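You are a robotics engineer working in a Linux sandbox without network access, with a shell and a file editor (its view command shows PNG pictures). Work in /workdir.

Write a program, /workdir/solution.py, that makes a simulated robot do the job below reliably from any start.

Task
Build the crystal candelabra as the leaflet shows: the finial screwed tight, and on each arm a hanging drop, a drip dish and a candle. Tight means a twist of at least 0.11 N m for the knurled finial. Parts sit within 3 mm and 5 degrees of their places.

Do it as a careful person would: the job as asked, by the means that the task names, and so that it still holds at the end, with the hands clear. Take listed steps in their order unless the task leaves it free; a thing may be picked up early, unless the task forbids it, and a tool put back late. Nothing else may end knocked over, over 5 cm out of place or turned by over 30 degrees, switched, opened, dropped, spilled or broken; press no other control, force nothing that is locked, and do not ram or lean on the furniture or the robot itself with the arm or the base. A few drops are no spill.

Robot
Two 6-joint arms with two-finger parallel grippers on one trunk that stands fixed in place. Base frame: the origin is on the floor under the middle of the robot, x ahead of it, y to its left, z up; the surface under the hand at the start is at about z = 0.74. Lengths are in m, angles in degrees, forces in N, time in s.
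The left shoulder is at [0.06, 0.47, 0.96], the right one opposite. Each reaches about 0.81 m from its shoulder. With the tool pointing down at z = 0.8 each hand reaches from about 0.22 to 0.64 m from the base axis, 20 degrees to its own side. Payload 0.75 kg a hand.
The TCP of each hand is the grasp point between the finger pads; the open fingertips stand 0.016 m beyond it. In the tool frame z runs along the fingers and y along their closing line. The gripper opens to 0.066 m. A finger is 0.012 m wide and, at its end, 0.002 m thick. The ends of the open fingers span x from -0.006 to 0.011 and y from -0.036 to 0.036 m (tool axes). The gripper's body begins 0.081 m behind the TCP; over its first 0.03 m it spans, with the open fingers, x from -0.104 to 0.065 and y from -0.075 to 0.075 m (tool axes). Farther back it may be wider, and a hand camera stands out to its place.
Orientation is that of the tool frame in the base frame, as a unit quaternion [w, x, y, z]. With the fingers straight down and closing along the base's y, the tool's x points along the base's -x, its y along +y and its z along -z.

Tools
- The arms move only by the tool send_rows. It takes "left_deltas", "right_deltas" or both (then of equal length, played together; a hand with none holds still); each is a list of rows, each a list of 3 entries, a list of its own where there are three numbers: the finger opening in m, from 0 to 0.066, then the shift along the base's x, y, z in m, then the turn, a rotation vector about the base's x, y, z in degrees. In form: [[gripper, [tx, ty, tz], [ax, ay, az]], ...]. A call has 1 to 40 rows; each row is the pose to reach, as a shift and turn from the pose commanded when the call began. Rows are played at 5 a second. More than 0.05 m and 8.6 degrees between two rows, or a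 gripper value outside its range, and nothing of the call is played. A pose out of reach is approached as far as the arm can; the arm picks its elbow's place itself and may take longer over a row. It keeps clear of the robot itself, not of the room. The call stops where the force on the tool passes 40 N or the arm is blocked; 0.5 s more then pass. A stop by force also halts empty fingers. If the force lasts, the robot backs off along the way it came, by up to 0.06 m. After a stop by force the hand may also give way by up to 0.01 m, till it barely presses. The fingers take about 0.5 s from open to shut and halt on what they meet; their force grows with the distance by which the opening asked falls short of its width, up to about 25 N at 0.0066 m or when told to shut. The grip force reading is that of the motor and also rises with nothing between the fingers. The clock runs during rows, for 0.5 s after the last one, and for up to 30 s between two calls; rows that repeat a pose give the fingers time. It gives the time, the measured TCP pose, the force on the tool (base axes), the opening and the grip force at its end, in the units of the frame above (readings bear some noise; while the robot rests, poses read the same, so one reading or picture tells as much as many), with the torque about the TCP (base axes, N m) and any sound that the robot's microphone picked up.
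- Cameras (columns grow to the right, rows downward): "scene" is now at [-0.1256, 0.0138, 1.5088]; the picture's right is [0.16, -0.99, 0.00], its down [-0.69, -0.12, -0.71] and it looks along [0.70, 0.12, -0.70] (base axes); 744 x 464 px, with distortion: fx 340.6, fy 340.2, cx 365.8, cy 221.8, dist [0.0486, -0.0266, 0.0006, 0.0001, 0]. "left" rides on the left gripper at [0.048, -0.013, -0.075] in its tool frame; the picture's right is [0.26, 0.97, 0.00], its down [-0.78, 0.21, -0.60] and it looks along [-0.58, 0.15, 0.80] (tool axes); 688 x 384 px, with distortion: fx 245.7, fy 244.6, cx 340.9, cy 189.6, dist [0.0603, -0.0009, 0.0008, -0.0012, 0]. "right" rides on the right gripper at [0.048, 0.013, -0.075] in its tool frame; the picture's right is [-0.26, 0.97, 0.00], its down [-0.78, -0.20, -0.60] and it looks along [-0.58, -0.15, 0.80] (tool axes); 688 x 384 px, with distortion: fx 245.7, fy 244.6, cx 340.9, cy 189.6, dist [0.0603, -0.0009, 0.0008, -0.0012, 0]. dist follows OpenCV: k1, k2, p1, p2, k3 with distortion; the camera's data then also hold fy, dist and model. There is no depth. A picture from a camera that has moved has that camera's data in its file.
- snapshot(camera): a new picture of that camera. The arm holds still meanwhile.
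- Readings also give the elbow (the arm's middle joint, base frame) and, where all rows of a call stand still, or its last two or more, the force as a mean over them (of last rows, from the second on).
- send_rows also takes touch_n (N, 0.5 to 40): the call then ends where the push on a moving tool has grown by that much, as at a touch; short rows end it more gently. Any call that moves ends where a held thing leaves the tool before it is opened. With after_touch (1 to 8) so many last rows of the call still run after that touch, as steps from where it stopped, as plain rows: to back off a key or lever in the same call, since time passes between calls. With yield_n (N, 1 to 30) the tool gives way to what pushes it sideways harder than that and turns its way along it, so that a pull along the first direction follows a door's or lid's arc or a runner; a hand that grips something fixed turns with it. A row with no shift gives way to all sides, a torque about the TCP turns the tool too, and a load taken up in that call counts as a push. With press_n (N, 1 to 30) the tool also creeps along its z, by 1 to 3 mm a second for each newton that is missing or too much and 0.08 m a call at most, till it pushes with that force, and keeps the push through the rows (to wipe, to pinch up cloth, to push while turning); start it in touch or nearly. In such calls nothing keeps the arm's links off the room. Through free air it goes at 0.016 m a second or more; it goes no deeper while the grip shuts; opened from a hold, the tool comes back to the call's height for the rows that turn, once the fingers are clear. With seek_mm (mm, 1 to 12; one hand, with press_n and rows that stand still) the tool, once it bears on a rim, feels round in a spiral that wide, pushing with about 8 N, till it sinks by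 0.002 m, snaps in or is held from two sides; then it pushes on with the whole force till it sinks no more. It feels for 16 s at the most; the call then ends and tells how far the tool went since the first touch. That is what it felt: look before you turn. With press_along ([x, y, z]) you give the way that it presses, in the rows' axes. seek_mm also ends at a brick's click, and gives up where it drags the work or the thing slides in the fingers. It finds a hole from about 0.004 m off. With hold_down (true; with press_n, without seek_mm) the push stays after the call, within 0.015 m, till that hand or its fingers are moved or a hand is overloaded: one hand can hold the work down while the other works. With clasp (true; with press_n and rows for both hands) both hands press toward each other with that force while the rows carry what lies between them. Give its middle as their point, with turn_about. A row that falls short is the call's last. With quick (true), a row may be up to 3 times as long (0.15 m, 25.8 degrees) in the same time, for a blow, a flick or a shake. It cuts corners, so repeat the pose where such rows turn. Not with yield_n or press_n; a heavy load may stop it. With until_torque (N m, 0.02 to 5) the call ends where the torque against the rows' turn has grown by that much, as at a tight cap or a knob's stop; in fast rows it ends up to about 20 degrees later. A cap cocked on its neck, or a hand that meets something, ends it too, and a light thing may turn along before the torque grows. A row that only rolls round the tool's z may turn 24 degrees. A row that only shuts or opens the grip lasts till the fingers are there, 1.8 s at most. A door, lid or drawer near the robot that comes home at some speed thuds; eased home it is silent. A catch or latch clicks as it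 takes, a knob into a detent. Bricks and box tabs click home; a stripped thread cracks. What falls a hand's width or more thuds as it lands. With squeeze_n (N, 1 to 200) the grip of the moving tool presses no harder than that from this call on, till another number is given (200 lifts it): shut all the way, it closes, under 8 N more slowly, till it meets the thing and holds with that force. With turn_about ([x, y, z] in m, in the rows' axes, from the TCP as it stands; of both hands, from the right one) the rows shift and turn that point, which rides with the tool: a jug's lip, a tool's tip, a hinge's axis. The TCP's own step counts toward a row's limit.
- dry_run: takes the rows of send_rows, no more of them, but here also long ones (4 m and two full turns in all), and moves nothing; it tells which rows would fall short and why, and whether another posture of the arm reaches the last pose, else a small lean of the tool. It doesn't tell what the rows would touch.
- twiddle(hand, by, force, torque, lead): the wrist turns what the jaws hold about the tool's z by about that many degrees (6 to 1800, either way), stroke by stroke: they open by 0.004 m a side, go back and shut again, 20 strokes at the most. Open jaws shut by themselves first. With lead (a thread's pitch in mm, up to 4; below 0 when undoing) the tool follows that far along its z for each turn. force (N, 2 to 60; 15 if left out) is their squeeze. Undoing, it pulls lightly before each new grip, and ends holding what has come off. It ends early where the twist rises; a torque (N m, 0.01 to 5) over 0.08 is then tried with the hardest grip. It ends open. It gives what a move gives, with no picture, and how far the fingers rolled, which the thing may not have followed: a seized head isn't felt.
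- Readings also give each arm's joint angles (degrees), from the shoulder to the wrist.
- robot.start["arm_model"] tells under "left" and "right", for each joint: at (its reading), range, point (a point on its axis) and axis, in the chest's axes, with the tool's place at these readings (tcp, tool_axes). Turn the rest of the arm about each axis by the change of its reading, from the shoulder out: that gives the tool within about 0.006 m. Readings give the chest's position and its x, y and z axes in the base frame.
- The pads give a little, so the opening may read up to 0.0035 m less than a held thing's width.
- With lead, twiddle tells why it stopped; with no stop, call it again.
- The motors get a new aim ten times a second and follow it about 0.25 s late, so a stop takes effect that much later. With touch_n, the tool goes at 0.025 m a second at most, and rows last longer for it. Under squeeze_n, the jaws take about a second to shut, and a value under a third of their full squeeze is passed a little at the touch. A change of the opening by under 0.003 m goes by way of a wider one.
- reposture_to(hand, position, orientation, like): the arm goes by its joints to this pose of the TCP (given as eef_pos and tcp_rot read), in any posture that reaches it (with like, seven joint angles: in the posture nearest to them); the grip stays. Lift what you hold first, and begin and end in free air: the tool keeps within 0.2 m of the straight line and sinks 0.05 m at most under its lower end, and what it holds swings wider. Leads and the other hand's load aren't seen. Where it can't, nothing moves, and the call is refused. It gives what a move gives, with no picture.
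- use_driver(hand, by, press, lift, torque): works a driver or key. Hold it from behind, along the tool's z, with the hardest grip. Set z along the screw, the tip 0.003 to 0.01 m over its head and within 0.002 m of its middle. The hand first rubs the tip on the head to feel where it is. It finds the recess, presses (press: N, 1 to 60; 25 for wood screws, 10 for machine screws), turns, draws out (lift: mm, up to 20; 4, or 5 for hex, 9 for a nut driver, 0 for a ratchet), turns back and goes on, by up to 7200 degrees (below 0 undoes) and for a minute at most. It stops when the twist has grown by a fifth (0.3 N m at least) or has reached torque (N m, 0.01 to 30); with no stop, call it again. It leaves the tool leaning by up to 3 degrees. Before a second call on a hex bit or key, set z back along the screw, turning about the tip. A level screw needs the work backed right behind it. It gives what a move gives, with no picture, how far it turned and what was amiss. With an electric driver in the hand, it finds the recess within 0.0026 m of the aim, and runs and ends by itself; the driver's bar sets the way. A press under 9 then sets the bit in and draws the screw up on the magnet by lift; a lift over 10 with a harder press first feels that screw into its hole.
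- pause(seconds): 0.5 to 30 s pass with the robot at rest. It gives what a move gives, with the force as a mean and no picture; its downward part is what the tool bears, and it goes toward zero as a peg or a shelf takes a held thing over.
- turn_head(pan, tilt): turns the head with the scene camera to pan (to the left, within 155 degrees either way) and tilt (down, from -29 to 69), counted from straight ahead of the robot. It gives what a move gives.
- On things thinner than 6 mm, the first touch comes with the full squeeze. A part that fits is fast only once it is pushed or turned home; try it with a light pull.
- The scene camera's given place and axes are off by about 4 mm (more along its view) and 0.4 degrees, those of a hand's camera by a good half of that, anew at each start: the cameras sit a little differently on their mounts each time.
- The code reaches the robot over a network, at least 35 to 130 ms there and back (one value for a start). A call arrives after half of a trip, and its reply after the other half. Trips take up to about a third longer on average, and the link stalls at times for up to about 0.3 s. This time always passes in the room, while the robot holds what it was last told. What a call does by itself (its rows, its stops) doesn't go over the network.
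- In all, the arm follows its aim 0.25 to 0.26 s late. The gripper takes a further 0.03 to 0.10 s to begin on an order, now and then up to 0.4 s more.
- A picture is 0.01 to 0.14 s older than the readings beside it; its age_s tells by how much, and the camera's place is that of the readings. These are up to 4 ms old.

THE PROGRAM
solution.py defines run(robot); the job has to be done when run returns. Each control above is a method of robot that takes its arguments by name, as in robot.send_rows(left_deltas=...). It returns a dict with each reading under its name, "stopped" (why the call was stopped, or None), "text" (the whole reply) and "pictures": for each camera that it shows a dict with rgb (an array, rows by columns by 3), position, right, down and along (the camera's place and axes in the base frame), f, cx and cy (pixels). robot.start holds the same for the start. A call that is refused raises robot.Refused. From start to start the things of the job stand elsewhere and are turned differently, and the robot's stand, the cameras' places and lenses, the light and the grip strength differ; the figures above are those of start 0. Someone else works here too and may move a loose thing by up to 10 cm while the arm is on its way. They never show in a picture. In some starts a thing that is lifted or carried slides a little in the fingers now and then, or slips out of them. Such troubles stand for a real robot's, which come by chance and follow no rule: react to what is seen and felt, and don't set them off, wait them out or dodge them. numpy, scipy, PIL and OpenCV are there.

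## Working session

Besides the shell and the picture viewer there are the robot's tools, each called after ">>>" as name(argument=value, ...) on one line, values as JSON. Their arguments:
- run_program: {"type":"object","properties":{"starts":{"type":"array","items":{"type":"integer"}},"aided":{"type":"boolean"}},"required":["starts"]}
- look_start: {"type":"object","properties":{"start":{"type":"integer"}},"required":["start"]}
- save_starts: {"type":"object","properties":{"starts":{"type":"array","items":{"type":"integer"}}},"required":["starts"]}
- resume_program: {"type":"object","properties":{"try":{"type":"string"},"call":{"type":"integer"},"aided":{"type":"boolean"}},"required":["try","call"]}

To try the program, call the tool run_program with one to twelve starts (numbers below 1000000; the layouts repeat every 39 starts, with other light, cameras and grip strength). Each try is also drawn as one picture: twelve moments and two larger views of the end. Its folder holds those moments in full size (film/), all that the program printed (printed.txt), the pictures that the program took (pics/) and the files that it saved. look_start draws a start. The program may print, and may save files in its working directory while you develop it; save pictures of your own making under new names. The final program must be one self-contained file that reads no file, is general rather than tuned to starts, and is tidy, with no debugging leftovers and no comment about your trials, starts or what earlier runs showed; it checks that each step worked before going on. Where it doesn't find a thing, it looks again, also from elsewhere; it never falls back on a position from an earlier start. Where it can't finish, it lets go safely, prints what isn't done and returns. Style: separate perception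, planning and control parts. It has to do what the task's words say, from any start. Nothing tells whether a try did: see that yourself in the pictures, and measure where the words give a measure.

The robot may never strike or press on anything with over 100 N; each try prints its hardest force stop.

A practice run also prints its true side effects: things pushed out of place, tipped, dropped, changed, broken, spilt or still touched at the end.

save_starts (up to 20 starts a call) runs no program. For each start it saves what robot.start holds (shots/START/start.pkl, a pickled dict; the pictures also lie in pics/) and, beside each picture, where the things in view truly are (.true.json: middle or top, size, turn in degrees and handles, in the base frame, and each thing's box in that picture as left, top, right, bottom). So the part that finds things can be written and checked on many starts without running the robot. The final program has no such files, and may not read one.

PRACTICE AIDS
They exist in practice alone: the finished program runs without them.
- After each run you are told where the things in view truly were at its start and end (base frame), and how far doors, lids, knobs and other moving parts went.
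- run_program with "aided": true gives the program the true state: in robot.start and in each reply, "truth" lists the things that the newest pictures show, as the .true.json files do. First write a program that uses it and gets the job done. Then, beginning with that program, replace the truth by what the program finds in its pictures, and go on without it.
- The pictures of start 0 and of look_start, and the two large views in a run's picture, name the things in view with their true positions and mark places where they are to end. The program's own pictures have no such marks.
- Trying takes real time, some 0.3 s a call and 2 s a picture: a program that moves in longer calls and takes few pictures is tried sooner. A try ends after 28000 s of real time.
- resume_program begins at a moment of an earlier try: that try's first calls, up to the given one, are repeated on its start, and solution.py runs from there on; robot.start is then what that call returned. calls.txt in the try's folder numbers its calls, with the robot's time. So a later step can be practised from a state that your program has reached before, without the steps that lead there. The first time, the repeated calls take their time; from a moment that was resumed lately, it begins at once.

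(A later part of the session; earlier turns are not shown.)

```bash
cd /workdir; cat src/60_control.py src/80_job.py
```

```text
# ======================================================================================================================
# Control
# ======================================================================================================================


class Setback(Exception):
    """A step did not work out; the job looks again and tries anew."""


def tool_reading(reply, side):
    return pose(reply[f"{side}_eef_pos"], Rotation.from_quat(np.roll(reply[f"{side}_tcp_rot"], -1)).as_matrix())


def posture_reading(reply, side):
    return joints_for(side, tool_reading(reply, side))[0], reply[f"{side}_opening"]


class Friction:
    """Where each joint comes to rest: off its command by a bias, and short of it by a dead band. Learns as it goes."""

    def __init__(self, side):
        self.side, self.learnt = side, np.zeros((6, 2))
        self.covariance = np.tile(np.diag([0.15, 0.06]) ** 2, (6, 1, 1))

    def values(self, joints):
        tool = forward(self.side, joints)
        reach = length((tool[:3, 3] - HAND / 2 * tool[:3, 2] - shoulder(self.side))[:2])
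        bands = np.array([0.17, 0.4 + 1.6 * reach, 0.45, 0.18, 0.27, 0.18])
        return np.array([0, 2.7 * reach, 0.4, 0, 0, 0]) + self.learnt[:, 0], bands * (1 + np.clip(self.learnt[:, 1], -0.4, 0.4))

    def lead(self, joints, directions=0):
        """How far beyond its goal the command must lie for joints that move in these directions."""
        biases, bands = self.values(joints)
        return directions * bands - biases

    def learn(self, joints, directions, leads, travel):
        surprises, bands = leads - self.lead(joints, directions), self.values(joints)[1]
        for joint, band in enumerate(bands):
            self.covariance[joint] += np.diag([0.2 * band, 0.05]) ** 2 * (0.02 + min(travel / 30, 2))
            if directions[joint] and abs(surprises[joint]) < 0.5 + band:
                row = np.array([-1, directions[joint] * band])
                gain = self.covariance[joint] @ row / (row @ self.covariance[joint] @ row + 0.07 ** 2)
                self.learnt[joint] += gain * surprises[joint]
                self.covariance[joint] -= np.outer(gain, row @ self.covariance[joint])


class Hand:
    """Moves one arm along joint paths and to precise frames, and works its gripper."""

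    def __init__(self, rig, side):
        self.rig, self.side, self.limb = rig, side, rig.world.limbs[side]
        self.command, self.opening, self.friction = self.limb.joints, WIDE_OPEN, Friction(side)
        self.width = 0.0  # the opening when the fingers last shut on something
        start = rig.robot.start
        rig.world.mount_camera(side, inverse(tool_reading(start, side)) @ given_frame(start["pictures"][side]))

    def play(self, commands, **options):
        """Sends joint commands as rows; returns why the robot stopped, or None."""
        frames, reason = list(forward(self.side, np.array(commands))), None
        while frames and reason is None:
            origin, rows = forward(self.side, self.command), []
            while frames and len(rows) < 40 and (not rows or length(rows[-1][2]) < 140):
                step = difference(frames.pop(0), origin)
                rows.append([float(self.opening), step[:3].tolist(), np.degrees(step[3:]).tolist()])
            reply = self.rig.call("send_rows", **{f"{self.side}_deltas": rows}, **options)
            self.command, reason = commands[-len(frames) - 1], reply["stopped"]
            if reason is not None or "commanded pose is now" in reply["text"] or "press_n" in options:
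                self.jump(self.limb.joints + self.friction.lead(self.limb.joints))
        return reason

    def jump(self, joints):
        """Goes through free air by an absolute command, after which the command is known for sure."""
        tool = forward(self.side, joints)
        self.rig.call("reposture_to", hand=self.side, position=tool[:3, 3].tolist(), like=np.insert(joints, 2, 0).tolist(),
                      orientation=np.roll(Rotation.from_matrix(tool[:3, :3]).as_quat(), 1).tolist())
        self.command = joints

    def follow(self, path, pace=0.035, free=True):
        """Leads the joints through the postures, at most pace metres a row, allowing for their friction."""
        start = last = self.limb.joints
        commands, directions, runs, lead = [self.command], np.zeros(6), np.zeros(6), self.friction.lead
        for goal in path:
            way = np.where(np.abs(goal - last) > 0.01, np.sign(goal - last), directions)
            if (way != directions).any():
                commands += between(self.side, commands[-1], last + lead(last, 0.8 * way), 0.04)
            runs, directions = np.where(way == directions, runs, 0) + np.abs(goal - last), way
            commands += between(self.side, last + lead(last, way), goal + lead(goal, way), pace)
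            last = goal
        reason = self.play(commands[1:] + commands[-1:] * 2 + [last + lead(last)])
        if reason is not None:
            raise Setback(f"the {self.side} arm stopped: {reason}")
        if free:
            moved = directions * (self.limb.joints - last) + runs > 0.05
            self.friction.learn(last, directions * moved, commands[-1] - self.limb.joints, np.abs(last - start).max())

    def slide(self, tool, pace=0.008, free=True):
        """Moves the true tool along a straight line to this frame."""
        start = self.limb.frame
        step = difference(tool, start)
        count = 1 + int(max(length(step[:3]) / 0.016, length(step[3:]) / 0.1))
        path, room = self.limb.joints_for(np.array([nudged(start, step * k / count) for k in range(1, count + 1)]))
        if room.min() < -3.5 or np.abs(np.diff(np.r_[[self.limb.joints], path], axis=0)).max() > 30:
            raise Setback(f"the {self.side} arm cannot reach along the line")
        self.follow(path, pace, free)

    def miss(self, tool, point=PAD):
        """How far a point of the tool is from where it would be with the tool at that frame."""
        return apply(self.limb.frame, point) - apply(tool, point)

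    def settle(self, tool, tolerance, point=PAD, loose=np.zeros(3)):
        """Brings a point of the tool to its place; errors along the loose direction count less."""
        for _ in range(4):
            error = self.miss(tool, point)
            if length(error - 0.7 * loose * (error @ loose)) < tolerance and length(difference(self.limb.frame, tool)[3:]) < 0.014:
                return
            self.slide(tool)

    def wiggle(self, tool, radius, turns=4, rows=9):
        """Leads the tool round this frame in a level spiral, so that a part that bears on a rim finds its hole."""
        share = np.linspace(0, 1, turns * rows)
        offsets = radius * (0.2 + 0.8 * share)[:, None] * turns_about(2, 360 * turns * share)[:, :, 0]
        path = self.limb.joints_for(shifted(tool, np.r_[offsets, np.zeros((2, 3))]))[0]
        ways = np.gradient(path, axis=0)
        ways = np.clip(3 * ways / (np.abs(ways).max(0) + 0.1), -1, 1)
        return self.play([joints + self.friction.lead(joints, way) for joints, way in zip(path, ways)])

    def haul(self, shift):
        """Moves the command on against a load; the arm follows as far as the load lets it."""
        goal, room = joints_for(self.side, shifted(forward(self.side, self.command), shift))
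        if room < -3.5:
            raise Setback(f"the {self.side} arm cannot pull any farther")
        return self.play(between(self.side, self.command, goal, 0.007))

    def roll(self, degrees, pace=8, **options):
        """Turns the wrist alone, clockwise as the hand sees it; returns why it stopped early, or None."""
        turns = np.linspace(0, degrees * handedness(self.side), int(abs(degrees) / pace) + 2)[1:]
        return self.play(list(self.command + np.outer(turns, np.eye(6)[5])), **options)

    def rest(self):
        """Takes the pull off the joints, so that nothing springs when the fingers open."""
        self.play(between(self.side, self.command, self.limb.joints + self.friction.lead(self.limb.joints), 0.02))

    def grip(self, opening, **options):
        self.opening = opening
        self.play([self.command] * 2, **options)


def between(side, start, goal, pace):
    """Postures from start to goal, so close that the tool moves at most pace metres and 6 degrees between two."""
    frames = forward(side, np.linspace(start, goal, 9))
    steps = np.array([difference(b, a) for a, b in zip(frames, frames[1:])])
    rows = 8 * max(np.linalg.norm(steps[:, :3], axis=1).max() / pace, np.linalg.norm(steps[:, 3:], axis=1).max() / 0.1,
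                   np.abs(goal - start).max() / 80)
    return list(np.linspace(start, goal, int(np.ceil(rows)) + 1)[1:]) or [goal]


class Rig:
    """The robot's calls, with every reading passed on to the world estimate."""

    def __init__(self, robot):
        self.robot = robot
        self.world = World({side: posture_reading(robot.start, side) for side in SIDES})
        self.hands = {side: Hand(self, side) for side in SIDES}

    def call(self, name, **arguments):
        reply = getattr(self.robot, name)(**arguments)
        self.world.set_postures({side: posture_reading(reply, side) for side in SIDES})
        return reply

    def picture(self, camera):
        data = self.robot.snapshot(camera=camera)["pictures"][camera]
        if camera not in self.world.cameras:
            self.world.mount_camera(camera, given_frame(data))
        return Picture(camera, data, self.world.postures())


# ======================================================================================================================
# The job
# ======================================================================================================================


class Job:
    """The leaflet's steps in their order. After a setback the same step starts again from what is then seen."""
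    TRIES = 8

    def __init__(self, robot):
        self.skills = Skills(robot)
        self.world, self.planner = self.skills.world, self.skills.planner
        self.seats = {}

    @property
    def stand(self):
        return self.world.all(STAND)[0]

    def persist(self, action, done):
        """Repeats an action till it is done; gives up after too many setbacks in a row."""
        setbacks = 0
        while not done():
            try:
                self.take_stock()
                action()
            except Setback as setback:
                print(f"Trying again, as {setback}.")
                setbacks += 1
                if setbacks == self.TRIES:
                    raise

    def take_stock(self):
        """Notices parts that have left a hand, and looks for lost ones."""
        for hand in self.skills.hands.values():
            if self.skills.load(hand) is not None and hand.limb.opening < hand.width - 0.002:
                self.skills.check_load(hand)
        if self.skills.lost_at:
            self.skills.hunt([])

    def holder(self):
        return next((hand for hand in self.skills.hands.values() if self.skills.load(hand) is not None), None)

    def bring_stand_near(self):
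        """Slides the stand to where the hands reach all round it, once the way there is clear."""
        goal = self.planner.stand_goal(self.stand)

        def action():
            obstacles = self.planner.in_the_way(self.stand, goal)
            if self.holder() is not None:
                self.skills.set_down(self.holder(), np.linspace(self.stand.frame[:3, 3], goal[:3, 3], 4))
            elif obstacles:
                self.skills.take(obstacles[:1], [])
            else:
                self.skills.slide_stand(self.stand, goal)
        self.persist(action, lambda: goal is None or length((goal - self.stand.frame)[:2, 3]) < 0.015)

    def mount_next(self, kind):
        """One move toward filling a seat: take a part, hand it over, or put it in."""
        seats, hand = [seat for seat in self.seats[kind] if seat.part is None], self.holder()
        if hand is None:
            loose = [body for body in self.world.all(kind) if body.parent is None]
            if not loose:
                self.skills.hunt([])
                raise Setback(f"no loose {kind.name} was in sight")
            self.skills.take(loose, seats)
            return
        body, solids = self.skills.load(hand), self.planner.solids(hand.limb)
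        choice = self.planner.placings(hand.limb, kind, [Grasp(inverse(body.local), hand.width + 0.002)], seats, solids)[0]
        if choice.cost > HANDOVER_COST + 1:
            worth = self.planner.worth(kind, seats, solids)
            if choice.cost > HANDOVER_COST + 1 + worth[self.planner.other(hand.limb)].min():
                self.skills.pass_on(hand, worth)
                return
        self.skills.put(hand, choice)

    def mount(self, kind):
        if kind not in self.seats:
            if kind is ARM:
                self.seats[kind] = [Seat(kind, self.stand, socket) for socket in SOCKETS]
            else:
                bases = [self.stand] if kind in (COLUMN, FINIAL) else [seat.part for seat in self.seats[ARM]]
                self.seats[kind] = [Seat(kind, base, SEATS[kind]) for base in bases]
        self.persist(lambda: self.mount_next(kind), lambda: all(seat.part is not None for seat in self.seats[kind]))

    def prepare(self):
        self.skills.hunt([self.skills.wake()])

    def build(self):
        self.prepare()
        self.bring_stand_near()
        for kind in PARTS:
            self.mount(kind)


def run(robot):
    Job(robot).build()
```

```bash
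cd /workdir; cat src/70_skills.py
```

```text
# ======================================================================================================================
# Skills: looking, taking, passing on and putting
# ======================================================================================================================

LOOSE = spread_of([3, 3, 1], [2, 2, 4])  # how far a loose thing may have shifted unnoticed
SLIP = [2.5, 0.3, 2.5], [0.7, 6, 3]  # and a held thing in the fingers
HEADROOM = 0.13  # the height of parts that have not been found yet
TORQUE = 0.17  # N m, for a finial that needs 0.11
PUSHES = {COLUMN: 0.004, ARM: 0.012, DROP: 0.001, DISH: 0.003, CANDLE: 0.012}  # how far past the seat the arm aims


def parked(side):
    outward = -handedness(side)
    return joints_for(side, pose((0.26, 0.48 * outward, 1.1), about(Z, 10 * outward) @ about(Y, 170)))[0]


class Skills:
    """Each skill looks, plans and moves, checks its result, and raises a Setback if that is not as it should be."""

    def __init__(self, robot):
        self.rig = Rig(robot)
        self.world, self.hands, self.room = self.rig.world, self.rig.hands, Room()
        self.planner = Planner(self.world, self.room)
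        self.lost_at = []

    def other(self, hand):
        return self.hands[self.planner.other(hand.limb).side]

    def load(self, hand):
        return self.planner.held_by(hand.limb)

    # Moving

    def go(self, hand, joints, opening=None):
        """Goes to a posture on a free way; the empty fingers may change their opening meanwhile."""
        path = self.planner.route(hand.limb, joints, max(hand.limb.opening, opening or 0))
        if path is None:
            raise Setback(f"the {hand.side} arm finds no free way")
        hand.opening = hand.opening if opening is None else opening
        hand.follow(path)

    def park(self, hand):
        if np.abs(hand.limb.joints - parked(hand.side)).max() > 4:
            self.go(hand, parked(hand.side))

    def go_first(self, moves):
        """Makes the first of the moves, each (hand, tool frame, opening), that has a free way; returns its index."""
        for index, (hand, tool, opening) in enumerate(moves):
            if self.load(self.other(hand)) is None:
                self.park(self.other(hand))
            joints = hand.limb.joints_for(tool)[0]
            if self.planner.route(hand.limb, joints, max(hand.limb.opening, opening or 0)) is not None:
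                self.go(hand, joints, opening)
                return index
        raise Setback("no arm finds a free way there")

    def back_off(self, hand, tool):
        """A short straight retreat, as far as the arm gets."""
        try:
            hand.slide(tool, 0.014, free=False)
        except Setback:
            hand.rest()

    # Looking

    def look(self, hand, *loose):
        """A picture from the hand's camera; held things and the named loose ones may have shifted."""
        slacks = {body: LOOSE for body in loose}
        slacks.update({body: self.world.slip(body, body.parent, *SLIP) for body in self.world.bodies
                       if isinstance(body.parent, Limb)})
        self.last_picture = self.rig.picture(hand.side)
        return self.world.observe(self.last_picture, slacks)

    def overview(self):
        for hand in self.hands.values():
            self.park(hand)
        picture = self.rig.picture("scene")
        self.world.observe(picture)
        return picture

    def inspect(self, point, distance, count, sights, *loose):
        """Pictures of a point from directions that are not among the earlier sights."""
        pictures = []
        for hand in sorted(self.hands.values(), key=lambda hand: length(shoulder(hand.side) - point)):
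            while len(pictures) < count and self.load(hand) is None:
                self.park(self.other(hand))
                joints = self.planner.viewpoint(hand.limb, point, distance, sights)
                if joints is None or self.planner.route(hand.limb, joints, WIDE_OPEN) is None:
                    break
                self.go(hand, joints, WIDE_OPEN)
                self.look(hand, *loose)
                pictures.append(self.last_picture)
                sights.append(unit(point - self.world.cameras[hand.side].frame[:3, 3]))
        return pictures

    def wake(self):
        """Lifts the arms out of the head camera's view, and finds the boards and the stand."""
        for side, hand in self.hands.items():
            self.world.observe_fingers(Picture(side, self.rig.robot.start["pictures"][side], self.world.postures()))
        for side, hand in self.hands.items():
            hand.follow([np.clip(hand.limb.joints - [0, 25, 0, 0, 0, 0], JOINT_LOW, JOINT_HIGH)], free=False)
            hand.jump(parked(side))
            self.room.cover(hand.limb.spheres(hand.limb.joints, WIDE_OPEN)[0])
        self.rig.call("turn_head", pan=7, tilt=45)
        picture = self.rig.picture("scene")
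        view = self.world.view(picture)
        boards = find_boards(view)
        if not boards:
            raise Setback("the two boards are not to be seen")
        for kind, frame in boards:
            self.world.add(kind, frame, spread_of([8, 8, 0.3], [0.1, 0.1, 2]))
        stand = self.world.add(STAND, find_stand(view), spread_of([8, 8, 0.3], [0.1, 0.1, 5]))
        stand.local = stand.local @ pose(turn=about(Z, socket_turn([view], stand)[0]))
        self.world.observe(picture)
        self.cover()
        return picture

    def cover(self):
        for body in self.world.bodies:
            self.room.cover(apply(body.frame, body.kind.mesh.vertices * ((2.5, 2.5, 1) if body.kind is STAND else 1)))

    def survey(self):
        """Pictures that cover the boards and the table beside them."""
        pictures = []
        for board, outward in zip(self.world.all(ARM_BOARD) + self.world.all(CANDLE_BOARD), (Y, -Y)):
            middle, sights = board.frame[:3, 3] + 0.03 * Z, []
            for offset in (0.1 * outward - 0.05 * X, 0.1 * outward + 0.07 * X, 0.05 * X - 0.04 * outward, -0.07 * X):
                pictures += self.inspect(middle + offset, 0.31, 1, sights)
        return pictures

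    def hunt(self, pictures):
        """Looks for missing parts: where they were lost, then all over, then wherever their colour shows."""
        missing = lambda: any(self.world.missing(kind) for kind in PARTS)
        self.room.floor, visited = TABLE + HEADROOM, []
        try:
            pictures = pictures or [self.overview()]
            for point in self.lost_at:
                pictures += self.inspect(np.r_[point[:2], TABLE + 0.03], 0.28, 3, [])
            if self.lost_at:
                Search(self.world, pictures).run(0.62)
            if missing():
                pictures += self.survey()
            for enough in (0.62, 0.6, 0.58, 0.56, 0.53, 0.5):
                search = Search(self.world, pictures[:1] + pictures[1:][-14:])
                search.run(enough)
                if not missing():
                    break
                spots = [spot for spot in search.unexplained() if sum(length(spot - old) < 0.05 for old in visited) < 2]
                if spots:
                    visited.append(min(spots, key=lambda spot: sum(length(spot - old) < 0.05 for old in visited)))
                    pictures += self.inspect(np.r_[visited[-1][:2], TABLE + 0.03], 0.24, 3, [])
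        finally:
            self.room.floor, self.lost_at = TABLE, []
            self.cover()

    def lose(self, body, why):
        self.lost_at.append(body.middle)
        self.world.remove(body)
        raise Setback(f"the {body.kind.name} {why}")

    # Taking

    def close_in(self, hand, body, choice):
        """From the standoff, brings the fingers round the body as it is seen from there, and shuts them."""
        relative = inverse(body.frame) @ choice.tool
        try:
            for back, tolerance in ((0.022, 0.003), (0, 0.0012)):
                if body not in self.look(hand, body) and body.misses and body.parent is None and body.kind is not STAND:
                    self.lose(body, "is no longer where it was")
                if length((body.frame @ relative - choice.tool)[:3, 3]) > 0.012 or abs(choice.tool[2, 2] - (body.frame @ relative)[2, 2]) > 0.15:
                    raise Setback(f"the {body.kind.name} does not lie as expected")
                hand.slide(backed(body.frame @ relative, back), 0.012)
                hand.settle(backed(body.frame @ relative, back), tolerance)
            hand.grip(0)
            if not -0.006 < hand.limb.opening - choice.grasp.width < 0.003:
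                raise Setback(f"the fingers missed the {body.kind.name}")
        except Setback:
            if body in self.world.bodies:
                self.planner.failures.append((body.kind, choice.tool))
            self.let_go(hand, choice.grasp.opening)
            raise
        hand.width = hand.limb.opening

    def let_go(self, hand, opening):
        hand.rest()
        hand.grip(opening)
        self.back_off(hand, backed(hand.limb.frame, 0.05))

    def take(self, bodies, seats):
        """Picks up one of the loose parts, in a way that suits one of the seats."""
        options = self.planner.best_picks(bodies, seats)[:8]
        choice, body = options[self.go_first([(self.hands[choice.limb.side], backed(choice.tool, STANDOFF), choice.grasp.opening)
                                              for choice, _ in options])]
        hand = self.hands[choice.limb.side]
        self.close_in(hand, body, choice)
        self.world.grip(hand.limb, body, choice.grasp)
        hand.slide(shifted(hand.limb.frame, LIFT * Z), free=False)
        self.check_load(hand)
        return hand

    def check_load(self, hand):
        """Makes sure that the hand still holds its part, and sees how."""
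        body = self.load(hand)
        if hand.limb.opening < min(0.004, hand.width - 0.002) or (body not in self.look(hand) and body.misses > 1):
            self.lose(body, "has left the fingers")

    def pass_on(self, giver, worth):
        """Hands the held part to the other hand."""
        taker, body = self.other(giver), self.load(giver)
        plan = self.planner.handover(giver.limb, body, worth[taker.limb])
        if plan is None:
            raise Setback(f"the {body.kind.name} cannot be handed over as it is held")
        choice, tool = plan
        relative = inverse(tool @ body.local) @ choice.tool
        self.go_first([(giver, tool, None)])
        self.check_load(giver)
        choice.tool = body.frame @ relative
        self.go_first([(taker, backed(choice.tool, STANDOFF), choice.grasp.opening)])
        self.close_in(taker, body, choice)
        self.world.grip(taker.limb, body, choice.grasp)
        self.let_go(giver, min(giver.width + 0.018, WIDE_OPEN))
        self.check_load(taker)
        self.park(giver)

    # Putting

    def set_down(self, hand, shun):
        """Puts the held part on a free spot."""
        body = self.load(hand)
        tools = self.planner.resting_places(hand.limb, body, shun)
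        tool = tools[self.go_first([(hand, shifted(tool, 0.04 * Z), None) for tool in tools])]
        hand.slide(tool)
        self.release(hand, body, None)
        self.look(hand, body)

    def release(self, hand, body, parent):
        self.world.attach(body, parent)
        self.world.loosen(body, spread_of(1, 1.5))
        self.let_go(hand, min(hand.width + 0.018, WIDE_OPEN))

    def put(self, hand, choice):
        """Brings the held part onto its seat and lets go of it."""
        body, seat = self.load(hand), choice.seat
        spin = inverse(seat.frame) @ choice.tool @ body.local
        tool_at = lambda offset: seat.frame @ pose(offset) @ spin @ inverse(body.local)
        waiting, meeting = np.array(WAYS_IN[body.kind][:2])
        self.go_first([(hand, tool_at(waiting), None)])
        self.check_load(hand)
        try:
            for _ in range(3):
                hand.slide(tool_at(meeting))
                self.check_load(hand)
                if self.aim(hand, tool_at(meeting), body) < 0.0015:
                    break
            if body.kind is FINIAL:
                self.screw(hand, body, seat, self.start_thread(hand, body, seat, tool_at))
            else:
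                self.insert(hand, body, tool_at)
        except Setback:
            seat.penalty += 0.5
            if self.load(hand) is not None:
                self.back_off(hand, tool_at(meeting))
                self.back_off(hand, tool_at(waiting))
            raise
        self.release(hand, body, seat.base)
        self.confirm(hand, body, seat)

    def aim(self, hand, tool, body):
        """Puts the tool at the frame with the part's leading end as the point that counts; returns how far off it was."""
        tip, way = apply(body.local, TIPS[body.kind]), unit(np.subtract(*WAYS_IN[body.kind][:2]))
        off = length(hand.miss(tool, tip))
        hand.settle(tool, 0.0005, tip, (tool @ body.local)[:3, :3] @ way if not body.kind.round else Z * way[2])
        return off

    def insert(self, hand, body, tool_at):
        """Goes a little way in, makes sure that the part has entered, and then goes on to the seat."""
        way = np.array(WAYS_IN[body.kind][1:] + [(0, 0, 0)])
        entered = way[0] + 0.011 * unit(way[1] - way[0])
        tip = apply(body.local, TIPS[body.kind])
        hand.slide(tool_at(entered), 0.003, free=False)
        if length(hand.miss(tool_at(entered), tip)) > 0.004:
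            raise Setback(f"the {body.kind.name} does not go in")
        for offset in way[1:-1]:
            hand.slide(tool_at(offset), 0.004, free=False)
        hand.slide(tool_at(-PUSHES[body.kind] * Z), 0.006, free=False)
        if hand.miss(tool_at(way[-1]), tip)[2] > 0.004:
            raise Setback(f"the {body.kind.name} sticks on its way in")

    def start_thread(self, hand, body, seat, tool_at):
        """Sets the finial on the rod, turns it back and then forward by one stroke, so that its thread takes."""
        hand.slide(tool_at((THREAD - 0.004) * Z), 0.003, free=False)
        if hand.miss(tool_at(THREAD * Z))[2] > 0.002:
            raise Setback("the finial does not go onto the rod")
        half = self.planner.roll_range(hand.limb, [body, seat.base] + self.world.all(COLUMN))
        hand.roll(-half - handedness(hand.side) * hand.limb.joints[5])
        hand.roll(2 * half)
        self.world.attach(body, seat.base)
        body.local = seat.local @ pose((THREAD - PITCH * half / 180) * Z)
        hand.rest()
        hand.grip(0.045)
        return half

    def screw(self, hand, body, seat, half):
        """Runs the finial down with a light grip, stroke by stroke, and tightens it with a hard one."""
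        grasp, down = FINIAL.grasps[0], False
        for _ in range(int(THREAD / PITCH * 1.6 * 180 / half) + 4):
            joints = hand.limb.joints_for(body.frame @ grasp.frame)[0]
            hand.follow([np.r_[joints[:5], -half * handedness(hand.side)]])
            hand.settle(pose(apply(body.frame, grasp.frame[:3, 3]), aligning(hand.limb.frame[:3, 2], -body.frame[:3, 2])
                             @ hand.limb.frame[:3, :3]), 0.0012, 0.007 * Z, Z)
            hand.grip(0, squeeze_n=200 if down else 7)
            start = hand.limb.joints[5]
            stopped = hand.roll(min(2 * half, 78), 2, until_torque=TORQUE) if down else hand.roll(2 * half, until_torque=0.07)
            height = (inverse(seat.frame) @ body.frame)[2, 3] - PITCH * abs(hand.limb.joints[5] - start) / 360
            body.local = seat.local @ pose(max(height, 0) * Z)
            hand.rest()
            hand.grip(0.045, squeeze_n=200)
            if down and stopped:
                return
            down = stopped is not None or height < -PITCH
        raise Setback("the finial does not get tight")

    def confirm(self, hand, body, seat):
        """Looks whether the part sits where it belongs; if so the seat is filled."""
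        self.look(hand, body)
        if not self.seated(body, seat):
            self.world.attach(body, None)
            raise Setback(f"the {body.kind.name} does not sit right")
        seat.part = body

    @staticmethod
    def seated(body, seat):
        return (not body.misses and length((body.frame - seat.frame)[:3, 3]) < 0.003
                and angle_between(body.frame[:3, 2], seat.frame[:3, 2]) < 5)

    def slide_stand(self, stand, goal):
        """Draws the stand over the table by its stem."""
        options = self.planner.stand_holds(stand, goal)[:8]
        choice = options[self.go_first([(self.hands[choice.limb.side], backed(choice.tool, STANDOFF), choice.grasp.opening)
                                        for choice in options])]
        hand = self.hands[choice.limb.side]
        self.close_in(hand, stand, choice)
        stem = apply(inverse(hand.limb.frame), apply(stand.frame @ choice.grasp.frame, PAD))
        try:
            for _ in range(14):
                rest = (goal[:3, 3] - apply(hand.limb.frame, stem)) * [1, 1, 0]
                if length(rest) < 0.005 or hand.haul(unit(rest) * min(length(rest), 0.03)) or hand.limb.opening < hand.width - 0.004:
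                    break
        finally:
            hand.rest()
            stand.local = pose(np.r_[apply(hand.limb.frame, stem)[:2], stand.local[2, 3]], stand.local[:3, :3])
            self.world.loosen(stand, spread_of([6, 6, 0.01], [0.01, 0.01, 10]))
            self.let_go(hand, choice.grasp.opening)
            self.find_sockets(stand)

    def find_sockets(self, stand):
        view = self.world.view(self.overview())
        stand.local = stand.local @ pose(turn=about(Z, socket_turn([view], stand)[0]))
        self.world.loosen(stand, spread_of([2, 2, 0.01], [0.01, 0.01, 4]))
        self.world.observe(view.picture)
        self.cover()
```

```bash
cd /workdir; cat src/32_world.py src/40_finding.py
```

```text
# ======================================================================================================================
# Perception: one estimate of the arms' errors, the cameras' mounts and the places of all things
# ======================================================================================================================


def spread_of(shift, turn):
    """A 6 x 6 covariance from standard deviations in mm and degrees, each one value or three."""
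    return np.diag(np.r_[np.broadcast_to(shift, 3) * MM, np.radians(np.broadcast_to(turn, 3))] ** 2)


def turned_spread(spread, turn):
    both = np.kron(np.eye(2), turn)
    return both @ spread @ both.T


def lever(offset):
    """Carries a small shift and turn to a point at that offset."""
    return np.block([[np.eye(3), -skew(offset)], [np.zeros((3, 3)), np.eye(3)]])


@dataclass(eq=False)
class Body:
    """A thing or a camera, placed on its parent: another body, a limb, or the room if None."""
    kind: Kind
    local: np.ndarray
    parent: object = None
    slots: slice = None
    misses: int = 0  # pictures in a row that should have shown it there and did not

    @property
    def frame(self):
        return self.local if self.parent is None else self.parent.frame @ self.local

    @property
    def middle(self):
        return apply(self.frame, self.kind.mesh.middle)

    @property
    def root(self):
        return self.parent.root if isinstance(self.parent, Body) else self.parent or self

    def correct(self, error):
        self.local = nudged(self.local, error)

    def motion(self, point, size):
        """How the estimate's errors shift and turn this body, taken at a point: a 6 x size matrix."""
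        rows = np.zeros((6, size)) if self.parent is None else self.parent.motion(point, size)
        axes = np.eye(3) if self.parent is None else self.parent.frame[:3, :3]
        rows[:, self.slots] = lever(point - self.frame[:3, 3]) @ np.kron(np.eye(2), axes)
        return rows


class Limb:
    """An arm as it truly stands: its readings, the joints' zero errors, its base's shift and a little play."""
    PLAY = spread_of(0.5, 0.15)
    SPREAD = block_diag(np.diag(np.radians([1.0, 0.4, 0.5, 3.2, 1.8, 1.5]) ** 2), 0.005 ** 2 * np.eye(3), PLAY)

    def __init__(self, side, joints, opening):
        self.side, self.joints, self.opening = side, joints, opening
        self.zeros, self.base, self.play, self.slots = np.zeros(6), np.zeros(3), np.zeros(6), None

    @property
    def frame(self):
        return nudged(self.linkage(self.joints)[0], self.play)

    def linkage(self, joints):
        tools, elbows = linkage(self.side, joints + self.zeros)
        return shifted(tools, self.base), elbows + self.base

    def joints_for(self, tools):
        """The readings at which the tool is truly at these frames, and their room to the limits."""
        joints = joints_for(self.side, pose(tools[..., :3, 3] - self.base - self.play[:3],
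                                            rotation(-self.play[3:]) @ tools[..., :3, :3]))[0]
        return joints - self.zeros, np.minimum(joint_room(joints - self.zeros), joints[..., 2] - STRETCHED)

    def spheres(self, joints, opening):
        """The centres and radii of spheres over gripper and forearm, for an array of postures."""
        tools, elbows = self.linkage(joints)
        hand = hand_spheres(opening)
        centres = apply(tools, hand[:, :3])
        forearm = centres[..., -1:, :] + (elbows[..., None, :] - centres[..., -1:, :]) * np.linspace(0.13, 1, 7)[:, None]
        return np.concatenate([centres, forearm], axis=-2), np.r_[hand[:, 3], [0.04] * 7]

    def correct(self, error):
        self.zeros, self.base, self.play = self.zeros + np.degrees(error[:6]), self.base + error[6:9], self.play + error[9:]

    def motion(self, point, size):
        tools = self.linkage(self.joints + np.r_[np.zeros((1, 6)), 0.01 * np.eye(6)])[0]
        by_joint = np.array([difference(tool, tools[0]) for tool in tools[1:]]).T / np.radians(0.01)
        rows = np.zeros((6, size))
        rows[:, self.slots] = lever(point - tools[0, :3, 3]) @ np.c_[by_joint, np.eye(6)[:, :3], np.eye(6)]
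        return rows


def finger_mesh(opening, margin=0.0):
    """Both fingers in the tool frame; with a margin, also their knuckles."""
    def section(z):
        x0, x1, y0, y1 = np.array(finger_section(z * MM)) / MM + np.array([-1, 1, -0.4, 1]) * margin
        return [(x1, y1, z), (x0, y0 + 0.45 * (y1 - y0), z), (x0, y0, z), (x1, y0, z)]
    pieces = [skin([section(-55), section(14.2 + margin), np.mean(section(14.2 + margin), axis=0) + np.zeros((4, 3))], SHADE)]
    if margin:
        pieces.append(box((-20, 26), (4, 35), (-70, -35), SHADE))
    pieces = [(vertices + [0, opening / MM / 2, 0], faces, material) for vertices, faces, material in pieces]
    return Mesh(*pieces, *[(vertices * [1, -1, 1], faces[:, ::-1], material) for vertices, faces, material in pieces])


class World:
    """A Kalman filter over limbs, cameras and things, fed with model fits in pictures."""

    def __init__(self, postures):
        self.covariance = np.zeros((0, 0))
        self.nodes, self.bodies, self.cameras = [], [], {}
        self.limbs = {side: self.enrol(Limb(side, *postures[side]), Limb.SPREAD) for side in SIDES}

    def enrol(self, node, spread):
        node.slots = slice(len(self.covariance), len(self.covariance) + len(spread))
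        self.covariance = block_diag(self.covariance, spread)
        self.nodes.append(node)
        return node

    def mount_camera(self, name, local):
        spread = spread_of(4.5, 0.45) if name == "scene" else spread_of(2.0, 0.25)
        self.cameras[name] = self.enrol(Body(None, local, self.limbs.get(name)), spread)

    def add(self, kind, frame, spread):
        self.bodies.append(self.enrol(Body(kind, frame), spread))
        return self.bodies[-1]

    def remove(self, body):
        for child in [other for other in self.bodies if other.parent is body]:
            self.attach(child, None)
        self.bodies.remove(body)

    def all(self, *kinds):
        return [body for body in self.bodies if body.kind in kinds]

    def missing(self, kind):
        return kind.count - len(self.all(kind))

    def crowded(self, kind, frame):
        """Whether a part at this frame would be inside another part or the table."""
        points = apply(frame, kind.core)
        return points[:, 2].min() < TABLE - 0.005 or any(
            (body.kind.distance(apply(inverse(body.frame), points)) < 0.002).mean() > 0.15 for body in self.all(STAND, *PARTS))

    def floor(self, points):
        """The height of table or board under each point."""
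        on_board = [(np.abs(apply(inverse(board.frame), points)[..., :2]) < BOARD_HALF).all(-1)
                    for board in self.all(ARM_BOARD, CANDLE_BOARD)]
        return np.where(np.any(on_board, axis=0), BOARD_TOP, TABLE)

    def on_the_table(self, points):
        """Whether points are surely over the table: within the reach of both boards, front to back and side to side."""
        corners = np.array([apply(board.frame, board.kind.mesh.vertices)[:, :2] for board in self.all(ARM_BOARD, CANDLE_BOARD)])
        low, high = corners.min(1), corners.max(1)
        return ((points[..., :2] > (low[:, 0].max(), low[:, 1].min())) & (points[..., :2] < (high[:, 0].min(), high[:, 1].max()))).all(-1)

    def near_the_work(self, points):
        corners = np.concatenate([apply(body.frame, body.kind.mesh.vertices) for body in self.all(STAND, ARM_BOARD, CANDLE_BOARD)])
        return ((points > corners.min(0) - 0.24) & (points < corners.max(0) + 0.24)).all(-1)

    def relative_motion(self, node, reference, point):
        size = len(self.covariance)
        return node.motion(point, size) - (0 if reference is None else reference.motion(point, size))

    def doubt(self, body, reference, point):
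        """The standard deviation of a point of the body, as seen from the reference, along its worst direction."""
        rows = self.relative_motion(body, reference, point)[:3]
        return np.sqrt(np.linalg.eigvalsh(rows @ self.covariance @ rows.T)[-1])

    def fuse(self, rows, information, pull, floor):
        shared = self.covariance @ rows.T
        gain = shared @ np.linalg.inv(np.eye(len(rows)) + information @ (rows @ shared + floor))
        error = gain @ pull
        self.covariance -= gain @ information @ shared.T
        self.covariance = (self.covariance + self.covariance.T) / 2
        for node in self.nodes:
            node.correct(error[node.slots])

    def loosen(self, body, spread):
        """The body may have moved on its parent by that much, in the room's axes and about its middle."""
        axes = np.eye(3) if body.parent is None else body.parent.frame[:3, :3]
        carry = lever(body.frame[:3, 3] - body.middle)
        self.covariance[body.slots, body.slots] += turned_spread(carry @ spread @ carry.T, axes.T)

    @staticmethod
    def slip(body, limb, shift, turn):
        """The spread of a slip in the fingers, given in the tool's axes at the pads, as loosen takes it."""
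        carry = lever(body.middle - apply(limb.frame, PAD))
        return carry @ turned_spread(spread_of(shift, turn), limb.frame[:3, :3]) @ carry.T

    def grip(self, limb, body, grasp):
        """The shutting fingers have drawn the gripped stretch into their middle plane, and now carry the body."""
        self.attach(body, limb)
        self.loosen(body, self.slip(body, limb, [0.6, 2.5, 0.6], [3, 1.5, 2.5]))
        spot, closing = apply(body.frame @ grasp.frame, PAD), limb.frame[:3, 1]
        axis = body.frame[:3, :3] @ grasp.axis
        rows = block_diag(closing, np.cross(axis, closing)) @ self.relative_motion(body, limb, spot)
        information = np.diag([0.0004 ** -2, 0.02 ** -2])
        self.fuse(rows, information, information @ [closing @ (limb.frame[:3, 3] - spot), -closing @ axis], 0)

    def pin(self, body, reference, frame, spread):
        """Takes it as known that the body is at this frame, within a spread in the frame's axes, on the reference."""
        if body.kind.round:
            frame = pose(frame[:3, 3], aligning(body.frame[:3, 2], frame[:3, 2]) @ body.frame[:3, :3])
        information = np.linalg.inv(turned_spread(spread, frame[:3, :3]))
        rows = self.relative_motion(body, reference, body.frame[:3, 3])
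        self.fuse(rows, information, information @ difference(frame, body.frame), 0)

    def attach(self, body, parent):
        """From now on the body moves with this parent."""
        frame, base = body.frame, np.eye(4) if parent is None else parent.frame
        change = np.eye(len(self.covariance))
        change[body.slots] = np.kron(np.eye(2), base[:3, :3].T) @ self.relative_motion(body, parent, frame[:3, 3])
        self.covariance = change @ self.covariance @ change.T
        body.parent, body.local = parent, inverse(base) @ frame

    def set_postures(self, postures):
        """New readings; what was known of an arm's play fades with the way that it has gone."""
        for side, (joints, opening) in postures.items():
            limb = self.limbs[side]
            kept = np.exp(-np.abs(joints - limb.joints).max() / 30)
            play = slice(limb.slots.stop - 6, limb.slots.stop)
            self.covariance[play] *= kept
            self.covariance[:, play] *= kept
            self.covariance[play, play] += (1 - kept ** 2) * Limb.PLAY
            limb.joints, limb.opening, limb.play = joints, opening, kept * limb.play

    def postures(self):
        return {side: (limb.joints, limb.opening) for side, limb in self.limbs.items()}

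    def view(self, picture):
        """The picture with the camera and the things where they are now believed to have been."""
        camera = self.cameras[picture.camera]
        solids, balls, frame = [(body, body.kind.mesh, body.frame) for body in self.bodies], [], camera.local
        for side, (joints, opening) in picture.postures.items():
            limb = self.limbs[side]
            tool = limb.frame if np.array_equal(joints, limb.joints) else limb.linkage(joints)[0]
            if camera.parent is limb:
                frame = tool @ camera.local
                solids.append((limb, finger_mesh(opening, 1.2), tool))
            else:
                balls.append(np.c_[limb.spheres(joints, opening)])
        return View(picture, frame, solids, np.concatenate(balls))

    def measure(self, view, body, slack=np.zeros((6, 6))):
        """Fits a body that may have moved by the slack, and learns from a sound fit. Returns the fit and whether it was."""
        camera = self.cameras[view.picture.camera]
        view.frame, view.to_camera = camera.frame, inverse(camera.frame)
        sight = body.middle - view.frame[:3, 3]
        floor = turned_spread(spread_of(length(sight) * np.array([0.8, 0.8, 2.5]), 0.012 / body.kind.mesh.radius),
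                              aligning(Z, sight))
        rows = self.relative_motion(body, camera, body.middle)
        spread = rows @ self.covariance @ rows.T + 4 * floor
        fit = fit_model(body.kind, body.frame, spread + slack, [view], body)
        sound = (fit is not None and fit.support > 0.45 and fit.colour > 0.55 and fit.surprise < 30
                 and fit.points * fit.support > min(4 * fit.doubt, 40))
        if sound:
            if fit.step @ fit.information @ np.linalg.solve(np.eye(6) + spread @ fit.information, fit.step) > 12:
                self.loosen(body, slack)
            self.fuse(rows, fit.information, fit.pull, floor + np.diag((0.03 * fit.step) ** 2))
            view.screens[body] = view.facets(body.kind.mesh, body.frame)
        return fit, sound

    def observe(self, picture, slacks={}):
        """Learns from a fresh picture: from the things that show most first, and from those with a slack last."""
        view, seen = self.view(picture), {}
        shown = {body: len(view.outline(body.kind.mesh, body.frame, body, 1)) for body in self.bodies if body in view.screens
                 and (picture.camera == "scene" or length(body.middle - view.frame[:3, 3]) - body.kind.mesh.radius < 0.35)}
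        for body in sorted(shown, key=lambda body: (body in slacks, -shown[body])):
            fit, sound = self.measure(view, body, slacks.get(body, np.zeros((6, 6))))
            if not sound and body in slacks:
                fit, sound = self.measure(view, body, 12 * slacks[body])
            if sound:
                body.misses, seen[body] = 0, fit
            elif fit is not None and fit.points > 25 and fit.support * fit.colour < 0.5:
                body.misses += 1
        return seen

    def observe_fingers(self, picture):
        """The fingers' outline tells where the camera sits on its hand."""
        camera = self.cameras[picture.camera]
        fingers = Kind("fingers", finger_mesh(camera.parent.opening), round=False)
        knuckles = [(None, Mesh(box((-20, 26), (-80, 80), (-70, -33), SHADE)), camera.parent.frame)]
        rows = self.relative_motion(camera.parent, camera, apply(camera.parent.frame, fingers.mesh.middle))
        floor = spread_of(0.4, 0.2)
        fit = fit_model(fingers, camera.parent.frame, rows @ self.covariance @ rows.T + floor,
                        [View(picture, camera.frame, knuckles)], fingers)
        if fit is not None and fit.support > 0.35:
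            self.fuse(rows, fit.information, fit.pull, floor)
        return fit


# ======================================================================================================================
# Perception: finding things
# ======================================================================================================================

LAYERS = TABLE + CELL * np.arange(0.5, 42)


def find_boards(view):
    """The two blue boards, as (kind, frame); the one with more blocks in the right places is the candle board."""
    warmth = view.picture.warmth
    blue = ramp(np.percentile(warmth, 1) - warmth, -0.2, -0.1)
    plan = view.from_above(blue, BOARD_TOP) > 0.5
    count, labels, stats, _ = cv2.connectedComponentsWithStats(ndimage.binary_opening(plan, iterations=2).astype(np.uint8))
    frames = []
    for label in 1 + np.argsort(-stats[1:, cv2.CC_STAT_AREA])[:2]:
        corners = cv2.boxPoints(cv2.minAreaRect(np.argwhere(labels == label).astype(np.float32))) * CELL + PLAN_CORNER
        short, long = sorted([corners[1] - corners[0], corners[2] - corners[1]], key=length)
        if abs(length(short) - 0.24) < 0.05 and abs(length(long) - 0.32) < 0.06:
            frames.append(pose((*corners.mean(0), TABLE), about(Z, wrapped(heading(long), 180) - 90)))
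    if len(frames) < 2:
        return []
    blocks = np.array([holder[:3, 3] + 0.015 * Z for kind in (DROP, CANDLE) for holder in HOLDERS[kind]])
    frames.sort(key=lambda frame: sample(blue, view.pixels(apply(frame, blocks))[None]).mean())
    return list(zip((CANDLE_BOARD, ARM_BOARD), frames))


def find_stand(view):
    """The place on the table where the stand's outline matches best."""
    steps = np.array(list(itertools.product(*[np.arange(-0.05, 0.05, 0.004)] * 2, [0])))
    options = []
    for x, y in itertools.product(np.arange(0.3, 0.71, 0.1), np.arange(-0.4, 0.51, 0.1)):
        line = view.outline(STAND.mesh, pose((x, y, TABLE)))
        if len(line) > 30:
            places = steps + (x, y, TABLE)
            scores = view.likeness(line, view.pixels(places[:, None] + line.points)) / len(line)
            options.append((scores.max(), places[scores.argmax()]))
    return pose(max(options, key=lambda option: option[0])[1])


def socket_turn(views, stand):
    """By how much the stand must be turned for its sockets to lie on the dark spots of the hub, and how dark they are."""
    turns = np.arange(-60, 60, 2.0)
    spots = np.concatenate([apply(socket, np.outer([-0.003, 0, 0.003], X)) for socket in SOCKETS])
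    points = apply(stand.frame @ pose(turn=turns_about(2, turns)), spots)
    darkness = np.zeros(len(turns))
    for view in views:
        pixels = view.pixels(points)
        depths = apply(view.to_camera, points)[..., 2]
        seen = view.picture.shows(pixels) & ~view.hidden(pixels.reshape(-1, 2), depths.ravel(), np.zeros((0, 3, 3)),
                                                         stand).reshape(depths.shape)
        if seen.mean() > 0.5:
            light = sample(view.picture.lab[..., 0], pixels)
            darkness += (seen * (1 - light / np.median(light[seen]))).mean(1)
    return turns[darkness.argmax()], darkness.max()


class Search:
    """Finds loose parts: colours in several pictures vote for cells over the table, and edges decide on the poses."""

    def __init__(self, world, pictures):
        self.world, self.views = world, [world.view(picture) for picture in pictures]
        self.free = [view.picture.valid.astype(np.uint8) for view in self.views]
        for view, free in zip(self.views, self.free):
            pixels = np.moveaxis(np.indices(free.shape)[::-1], 0, -1)
            free[(pixels - view.picture.centre) / view.picture.focal @ view.frame[2, :2] > -view.frame[2, 2]] = 0
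            for screen in view.screens.values():
                self.explain(free, *screen)
            for ball in view.balls[view.balls[:, 2] > 0.02]:
                cv2.circle(free, view.picture.project(ball[:3]).astype(int).tolist(),
                           int(view.picture.focal[0] * ball[3] / ball[2]), 0, -1)

    @staticmethod
    def explain(free, facets, materials):
        """Takes the pixels of a known thing out of the vote; parts may lie on the boards."""
        for corners in np.rint(np.clip(facets[materials != BLUE, :, :2], -3e4, 3e4)).astype(np.int32):
            cv2.fillConvexPoly(free, corners, 0)

    def votes(self, material):
        """For each cell, from -1 to 1, how well the pictures agree that it holds an unknown thing of this material."""
        total = np.zeros((len(LAYERS),) + PLAN_SHAPE + (2,), np.float32)
        for view, free in zip(self.views, self.free):
            cue = view.picture.likely(material)
            image = np.dstack([2 * cue - 1, np.ones_like(cue)]) * cv2.erode(free, np.ones((3, 3), np.uint8))[..., None]
            for layer, height in zip(total, LAYERS):
                layer += view.from_above(image, height)
        return total[..., 0] / (total[..., 1] + 1.2)

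    def spots(self, votes, most=8):
        """The middles of the densest clusters of votes."""
        cells = np.pad(np.maximum(votes - 0.15, 0), [(0, -size % 3) for size in votes.shape])
        density = ndimage.gaussian_filter(cells.reshape(-1, 3, cells.shape[1] // 3, 3, cells.shape[2] // 3, 3).mean((1, 3, 5)), 0.7)
        peaks = np.argwhere((density == ndimage.maximum_filter(density, 3)) & (density > 0.012))
        peaks = peaks[np.argsort(-density[tuple(peaks.T)])]
        places = np.roll(3 * peaks + 1, -1, axis=1) * CELL + (*PLAN_CORNER, LAYERS[0])
        return places[self.world.near_the_work(places)][:most]

    def proposals(self, kind):
        """Poses that put the part's body into the votes, the best first."""
        votes = self.votes(kind.material)
        spots, core, random = self.spots(votes), kind.core, np.random.default_rng(0)
        if not len(spots):
            return []

        def score(frames):
            points = apply(frames, core)
            cells = np.rint((points - (*PLAN_CORNER, LAYERS[0])) / CELL).astype(int)
            cells = np.clip(np.roll(cells, 1, axis=-1), 0, np.array(votes.shape) - 1)
            return np.where(points[..., 2] < TABLE - 0.002, -1, votes[tuple(np.moveaxis(cells, -1, 0))]).mean(-1)

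        def rested(frames):
            """Round parts come to lie on what is under them."""
            points = apply(frames, kind.shell)
            return shifted(frames, np.multiply.outer((self.world.floor(points) - points[..., 2]).max(-1), Z)) if kind.round else frames

        turns = kind.resting_turns
        thickest = core[(np.linalg.norm(core - core[:, None], axis=-1) < 0.016).sum(1).argmax()]
        frames = rested(pose(spots[:, None] - turns @ thickest, turns).reshape(-1, 4, 4))
        frames = distinct(kind, frames[np.argsort(-score(frames))[:400]], 0.012, 40)
        for size in np.geomspace(1, 0.2, 10):
            steps = random.normal(size=(len(frames), 30, 6)) * size * np.r_[[0.005] * 3, kind.wobble]
            steps[:, 0] = 0
            spins = Rotation.from_rotvec(steps[..., 3:].reshape(-1, 3)).as_matrix().reshape(len(frames), -1, 3, 3)
            turns = spins @ frames[:, None, :3, :3]
            middles = apply(frames, kind.mesh.middle[None])
            trials = rested(pose(middles + steps[..., :3] - turns @ kind.mesh.middle, turns))
            frames = trials[np.arange(len(frames)), score(trials).argmax(1)]
        scores = score(frames)
        order = np.argsort(-scores)
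        return list(distinct(kind, frames[order[scores[order] > -0.15]], 0.012, 10))

    def verdict(self, kind, guess, spread):
        """The fit from this guess in the nearest views, and its merit from 0 to 1."""
        middle = apply(guess, kind.mesh.middle)
        views = [view for view in self.views if view.picture.shows(view.pixels(middle))]
        fit = fit_model(kind, guess, spread, sorted(views, key=lambda view: length(view.frame[:3, 3] - middle))[:5])
        if fit is None:
            return 0, None
        points = apply(fit.frame, kind.shell)
        afloat = ramp(abs((points[:, 2] - self.world.floor(points)).min()), 0.003, 0.008)
        odd = afloat + kind.round * (fit.frame[2, 2] < -0.7)
        return fit.support * fit.colour ** 0.7 * fit.points / (fit.points + 5) * 0.85 ** odd, fit

    def accept(self, kind, fit):
        body = self.world.add(kind, fit.frame, spread_of(0.01, 0.01))
        self.world.loosen(body, spread_of(2.5, 0.06 / kind.mesh.radius) + 4 * np.linalg.inv(
            fit.information + np.linalg.inv(spread_of(5, 5))))
        for view, free in zip(self.views, self.free):
            if view.may_show(kind.mesh, fit.frame):
                view.screens[body] = view.facets(kind.mesh, fit.frame)
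                self.explain(free, *view.screens[body])

    def in_holders(self, kind):
        for board in self.world.all(ARM_BOARD if kind is ARM else CANDLE_BOARD):
            for holder in HOLDERS[kind]:
                merit, fit = self.verdict(kind, board.frame @ holder, spread_of([2, 2, 1], 2))
                if merit > 0.4 and self.world.missing(kind) and not self.world.crowded(kind, fit.frame):
                    self.accept(kind, fit)

    def anywhere(self, kind, enough):
        """Takes the fits that explain the most edges first, and tries again with what is left."""
        wanted = None
        while 0 < self.world.missing(kind) != wanted:
            wanted = self.world.missing(kind)
            verdicts = [self.verdict(kind, guess, spread_of(2.5, 0.15 / kind.mesh.radius)) for guess in self.proposals(kind)]
            for _, fit in sorted([((merit - 0.4) * fit.points ** 0.3, fit) for merit, fit in verdicts if merit > enough],
                                 key=lambda verdict: -verdict[0]):
                if self.world.missing(kind) and not self.world.crowded(kind, fit.frame):
                    self.accept(kind, fit)

    def unexplained(self):
        """Spots that have the colour of a missing part."""
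        materials = {kind.material for kind in PARTS if self.world.missing(kind)}
        return [spot for material in sorted(materials) for spot in self.spots(self.votes(material), 3)]

    def run(self, enough):
        for kind in HOLDERS:
            if self.world.missing(kind):
                self.in_holders(kind)
        for kind in (ARM, COLUMN, DISH, FINIAL, DROP, CANDLE):
            self.anywhere(kind, enough)


def distinct(kind, frames, apart, most):
    """The frames, without those that put the part much where an earlier one does."""
    marks = apply(frames, kind.mesh.middle + kind.mesh.radius * (np.array([Z, -Z]) if kind.round else np.r_[np.eye(3), [-X]]))
    chosen, free = [], np.ones(len(frames), bool)
    while free.any() and len(chosen) < most:
        chosen.append(free.argmax())
        free &= np.linalg.norm(marks - marks[chosen[-1]], axis=-1).max(1) > apart
    return frames[chosen]
```

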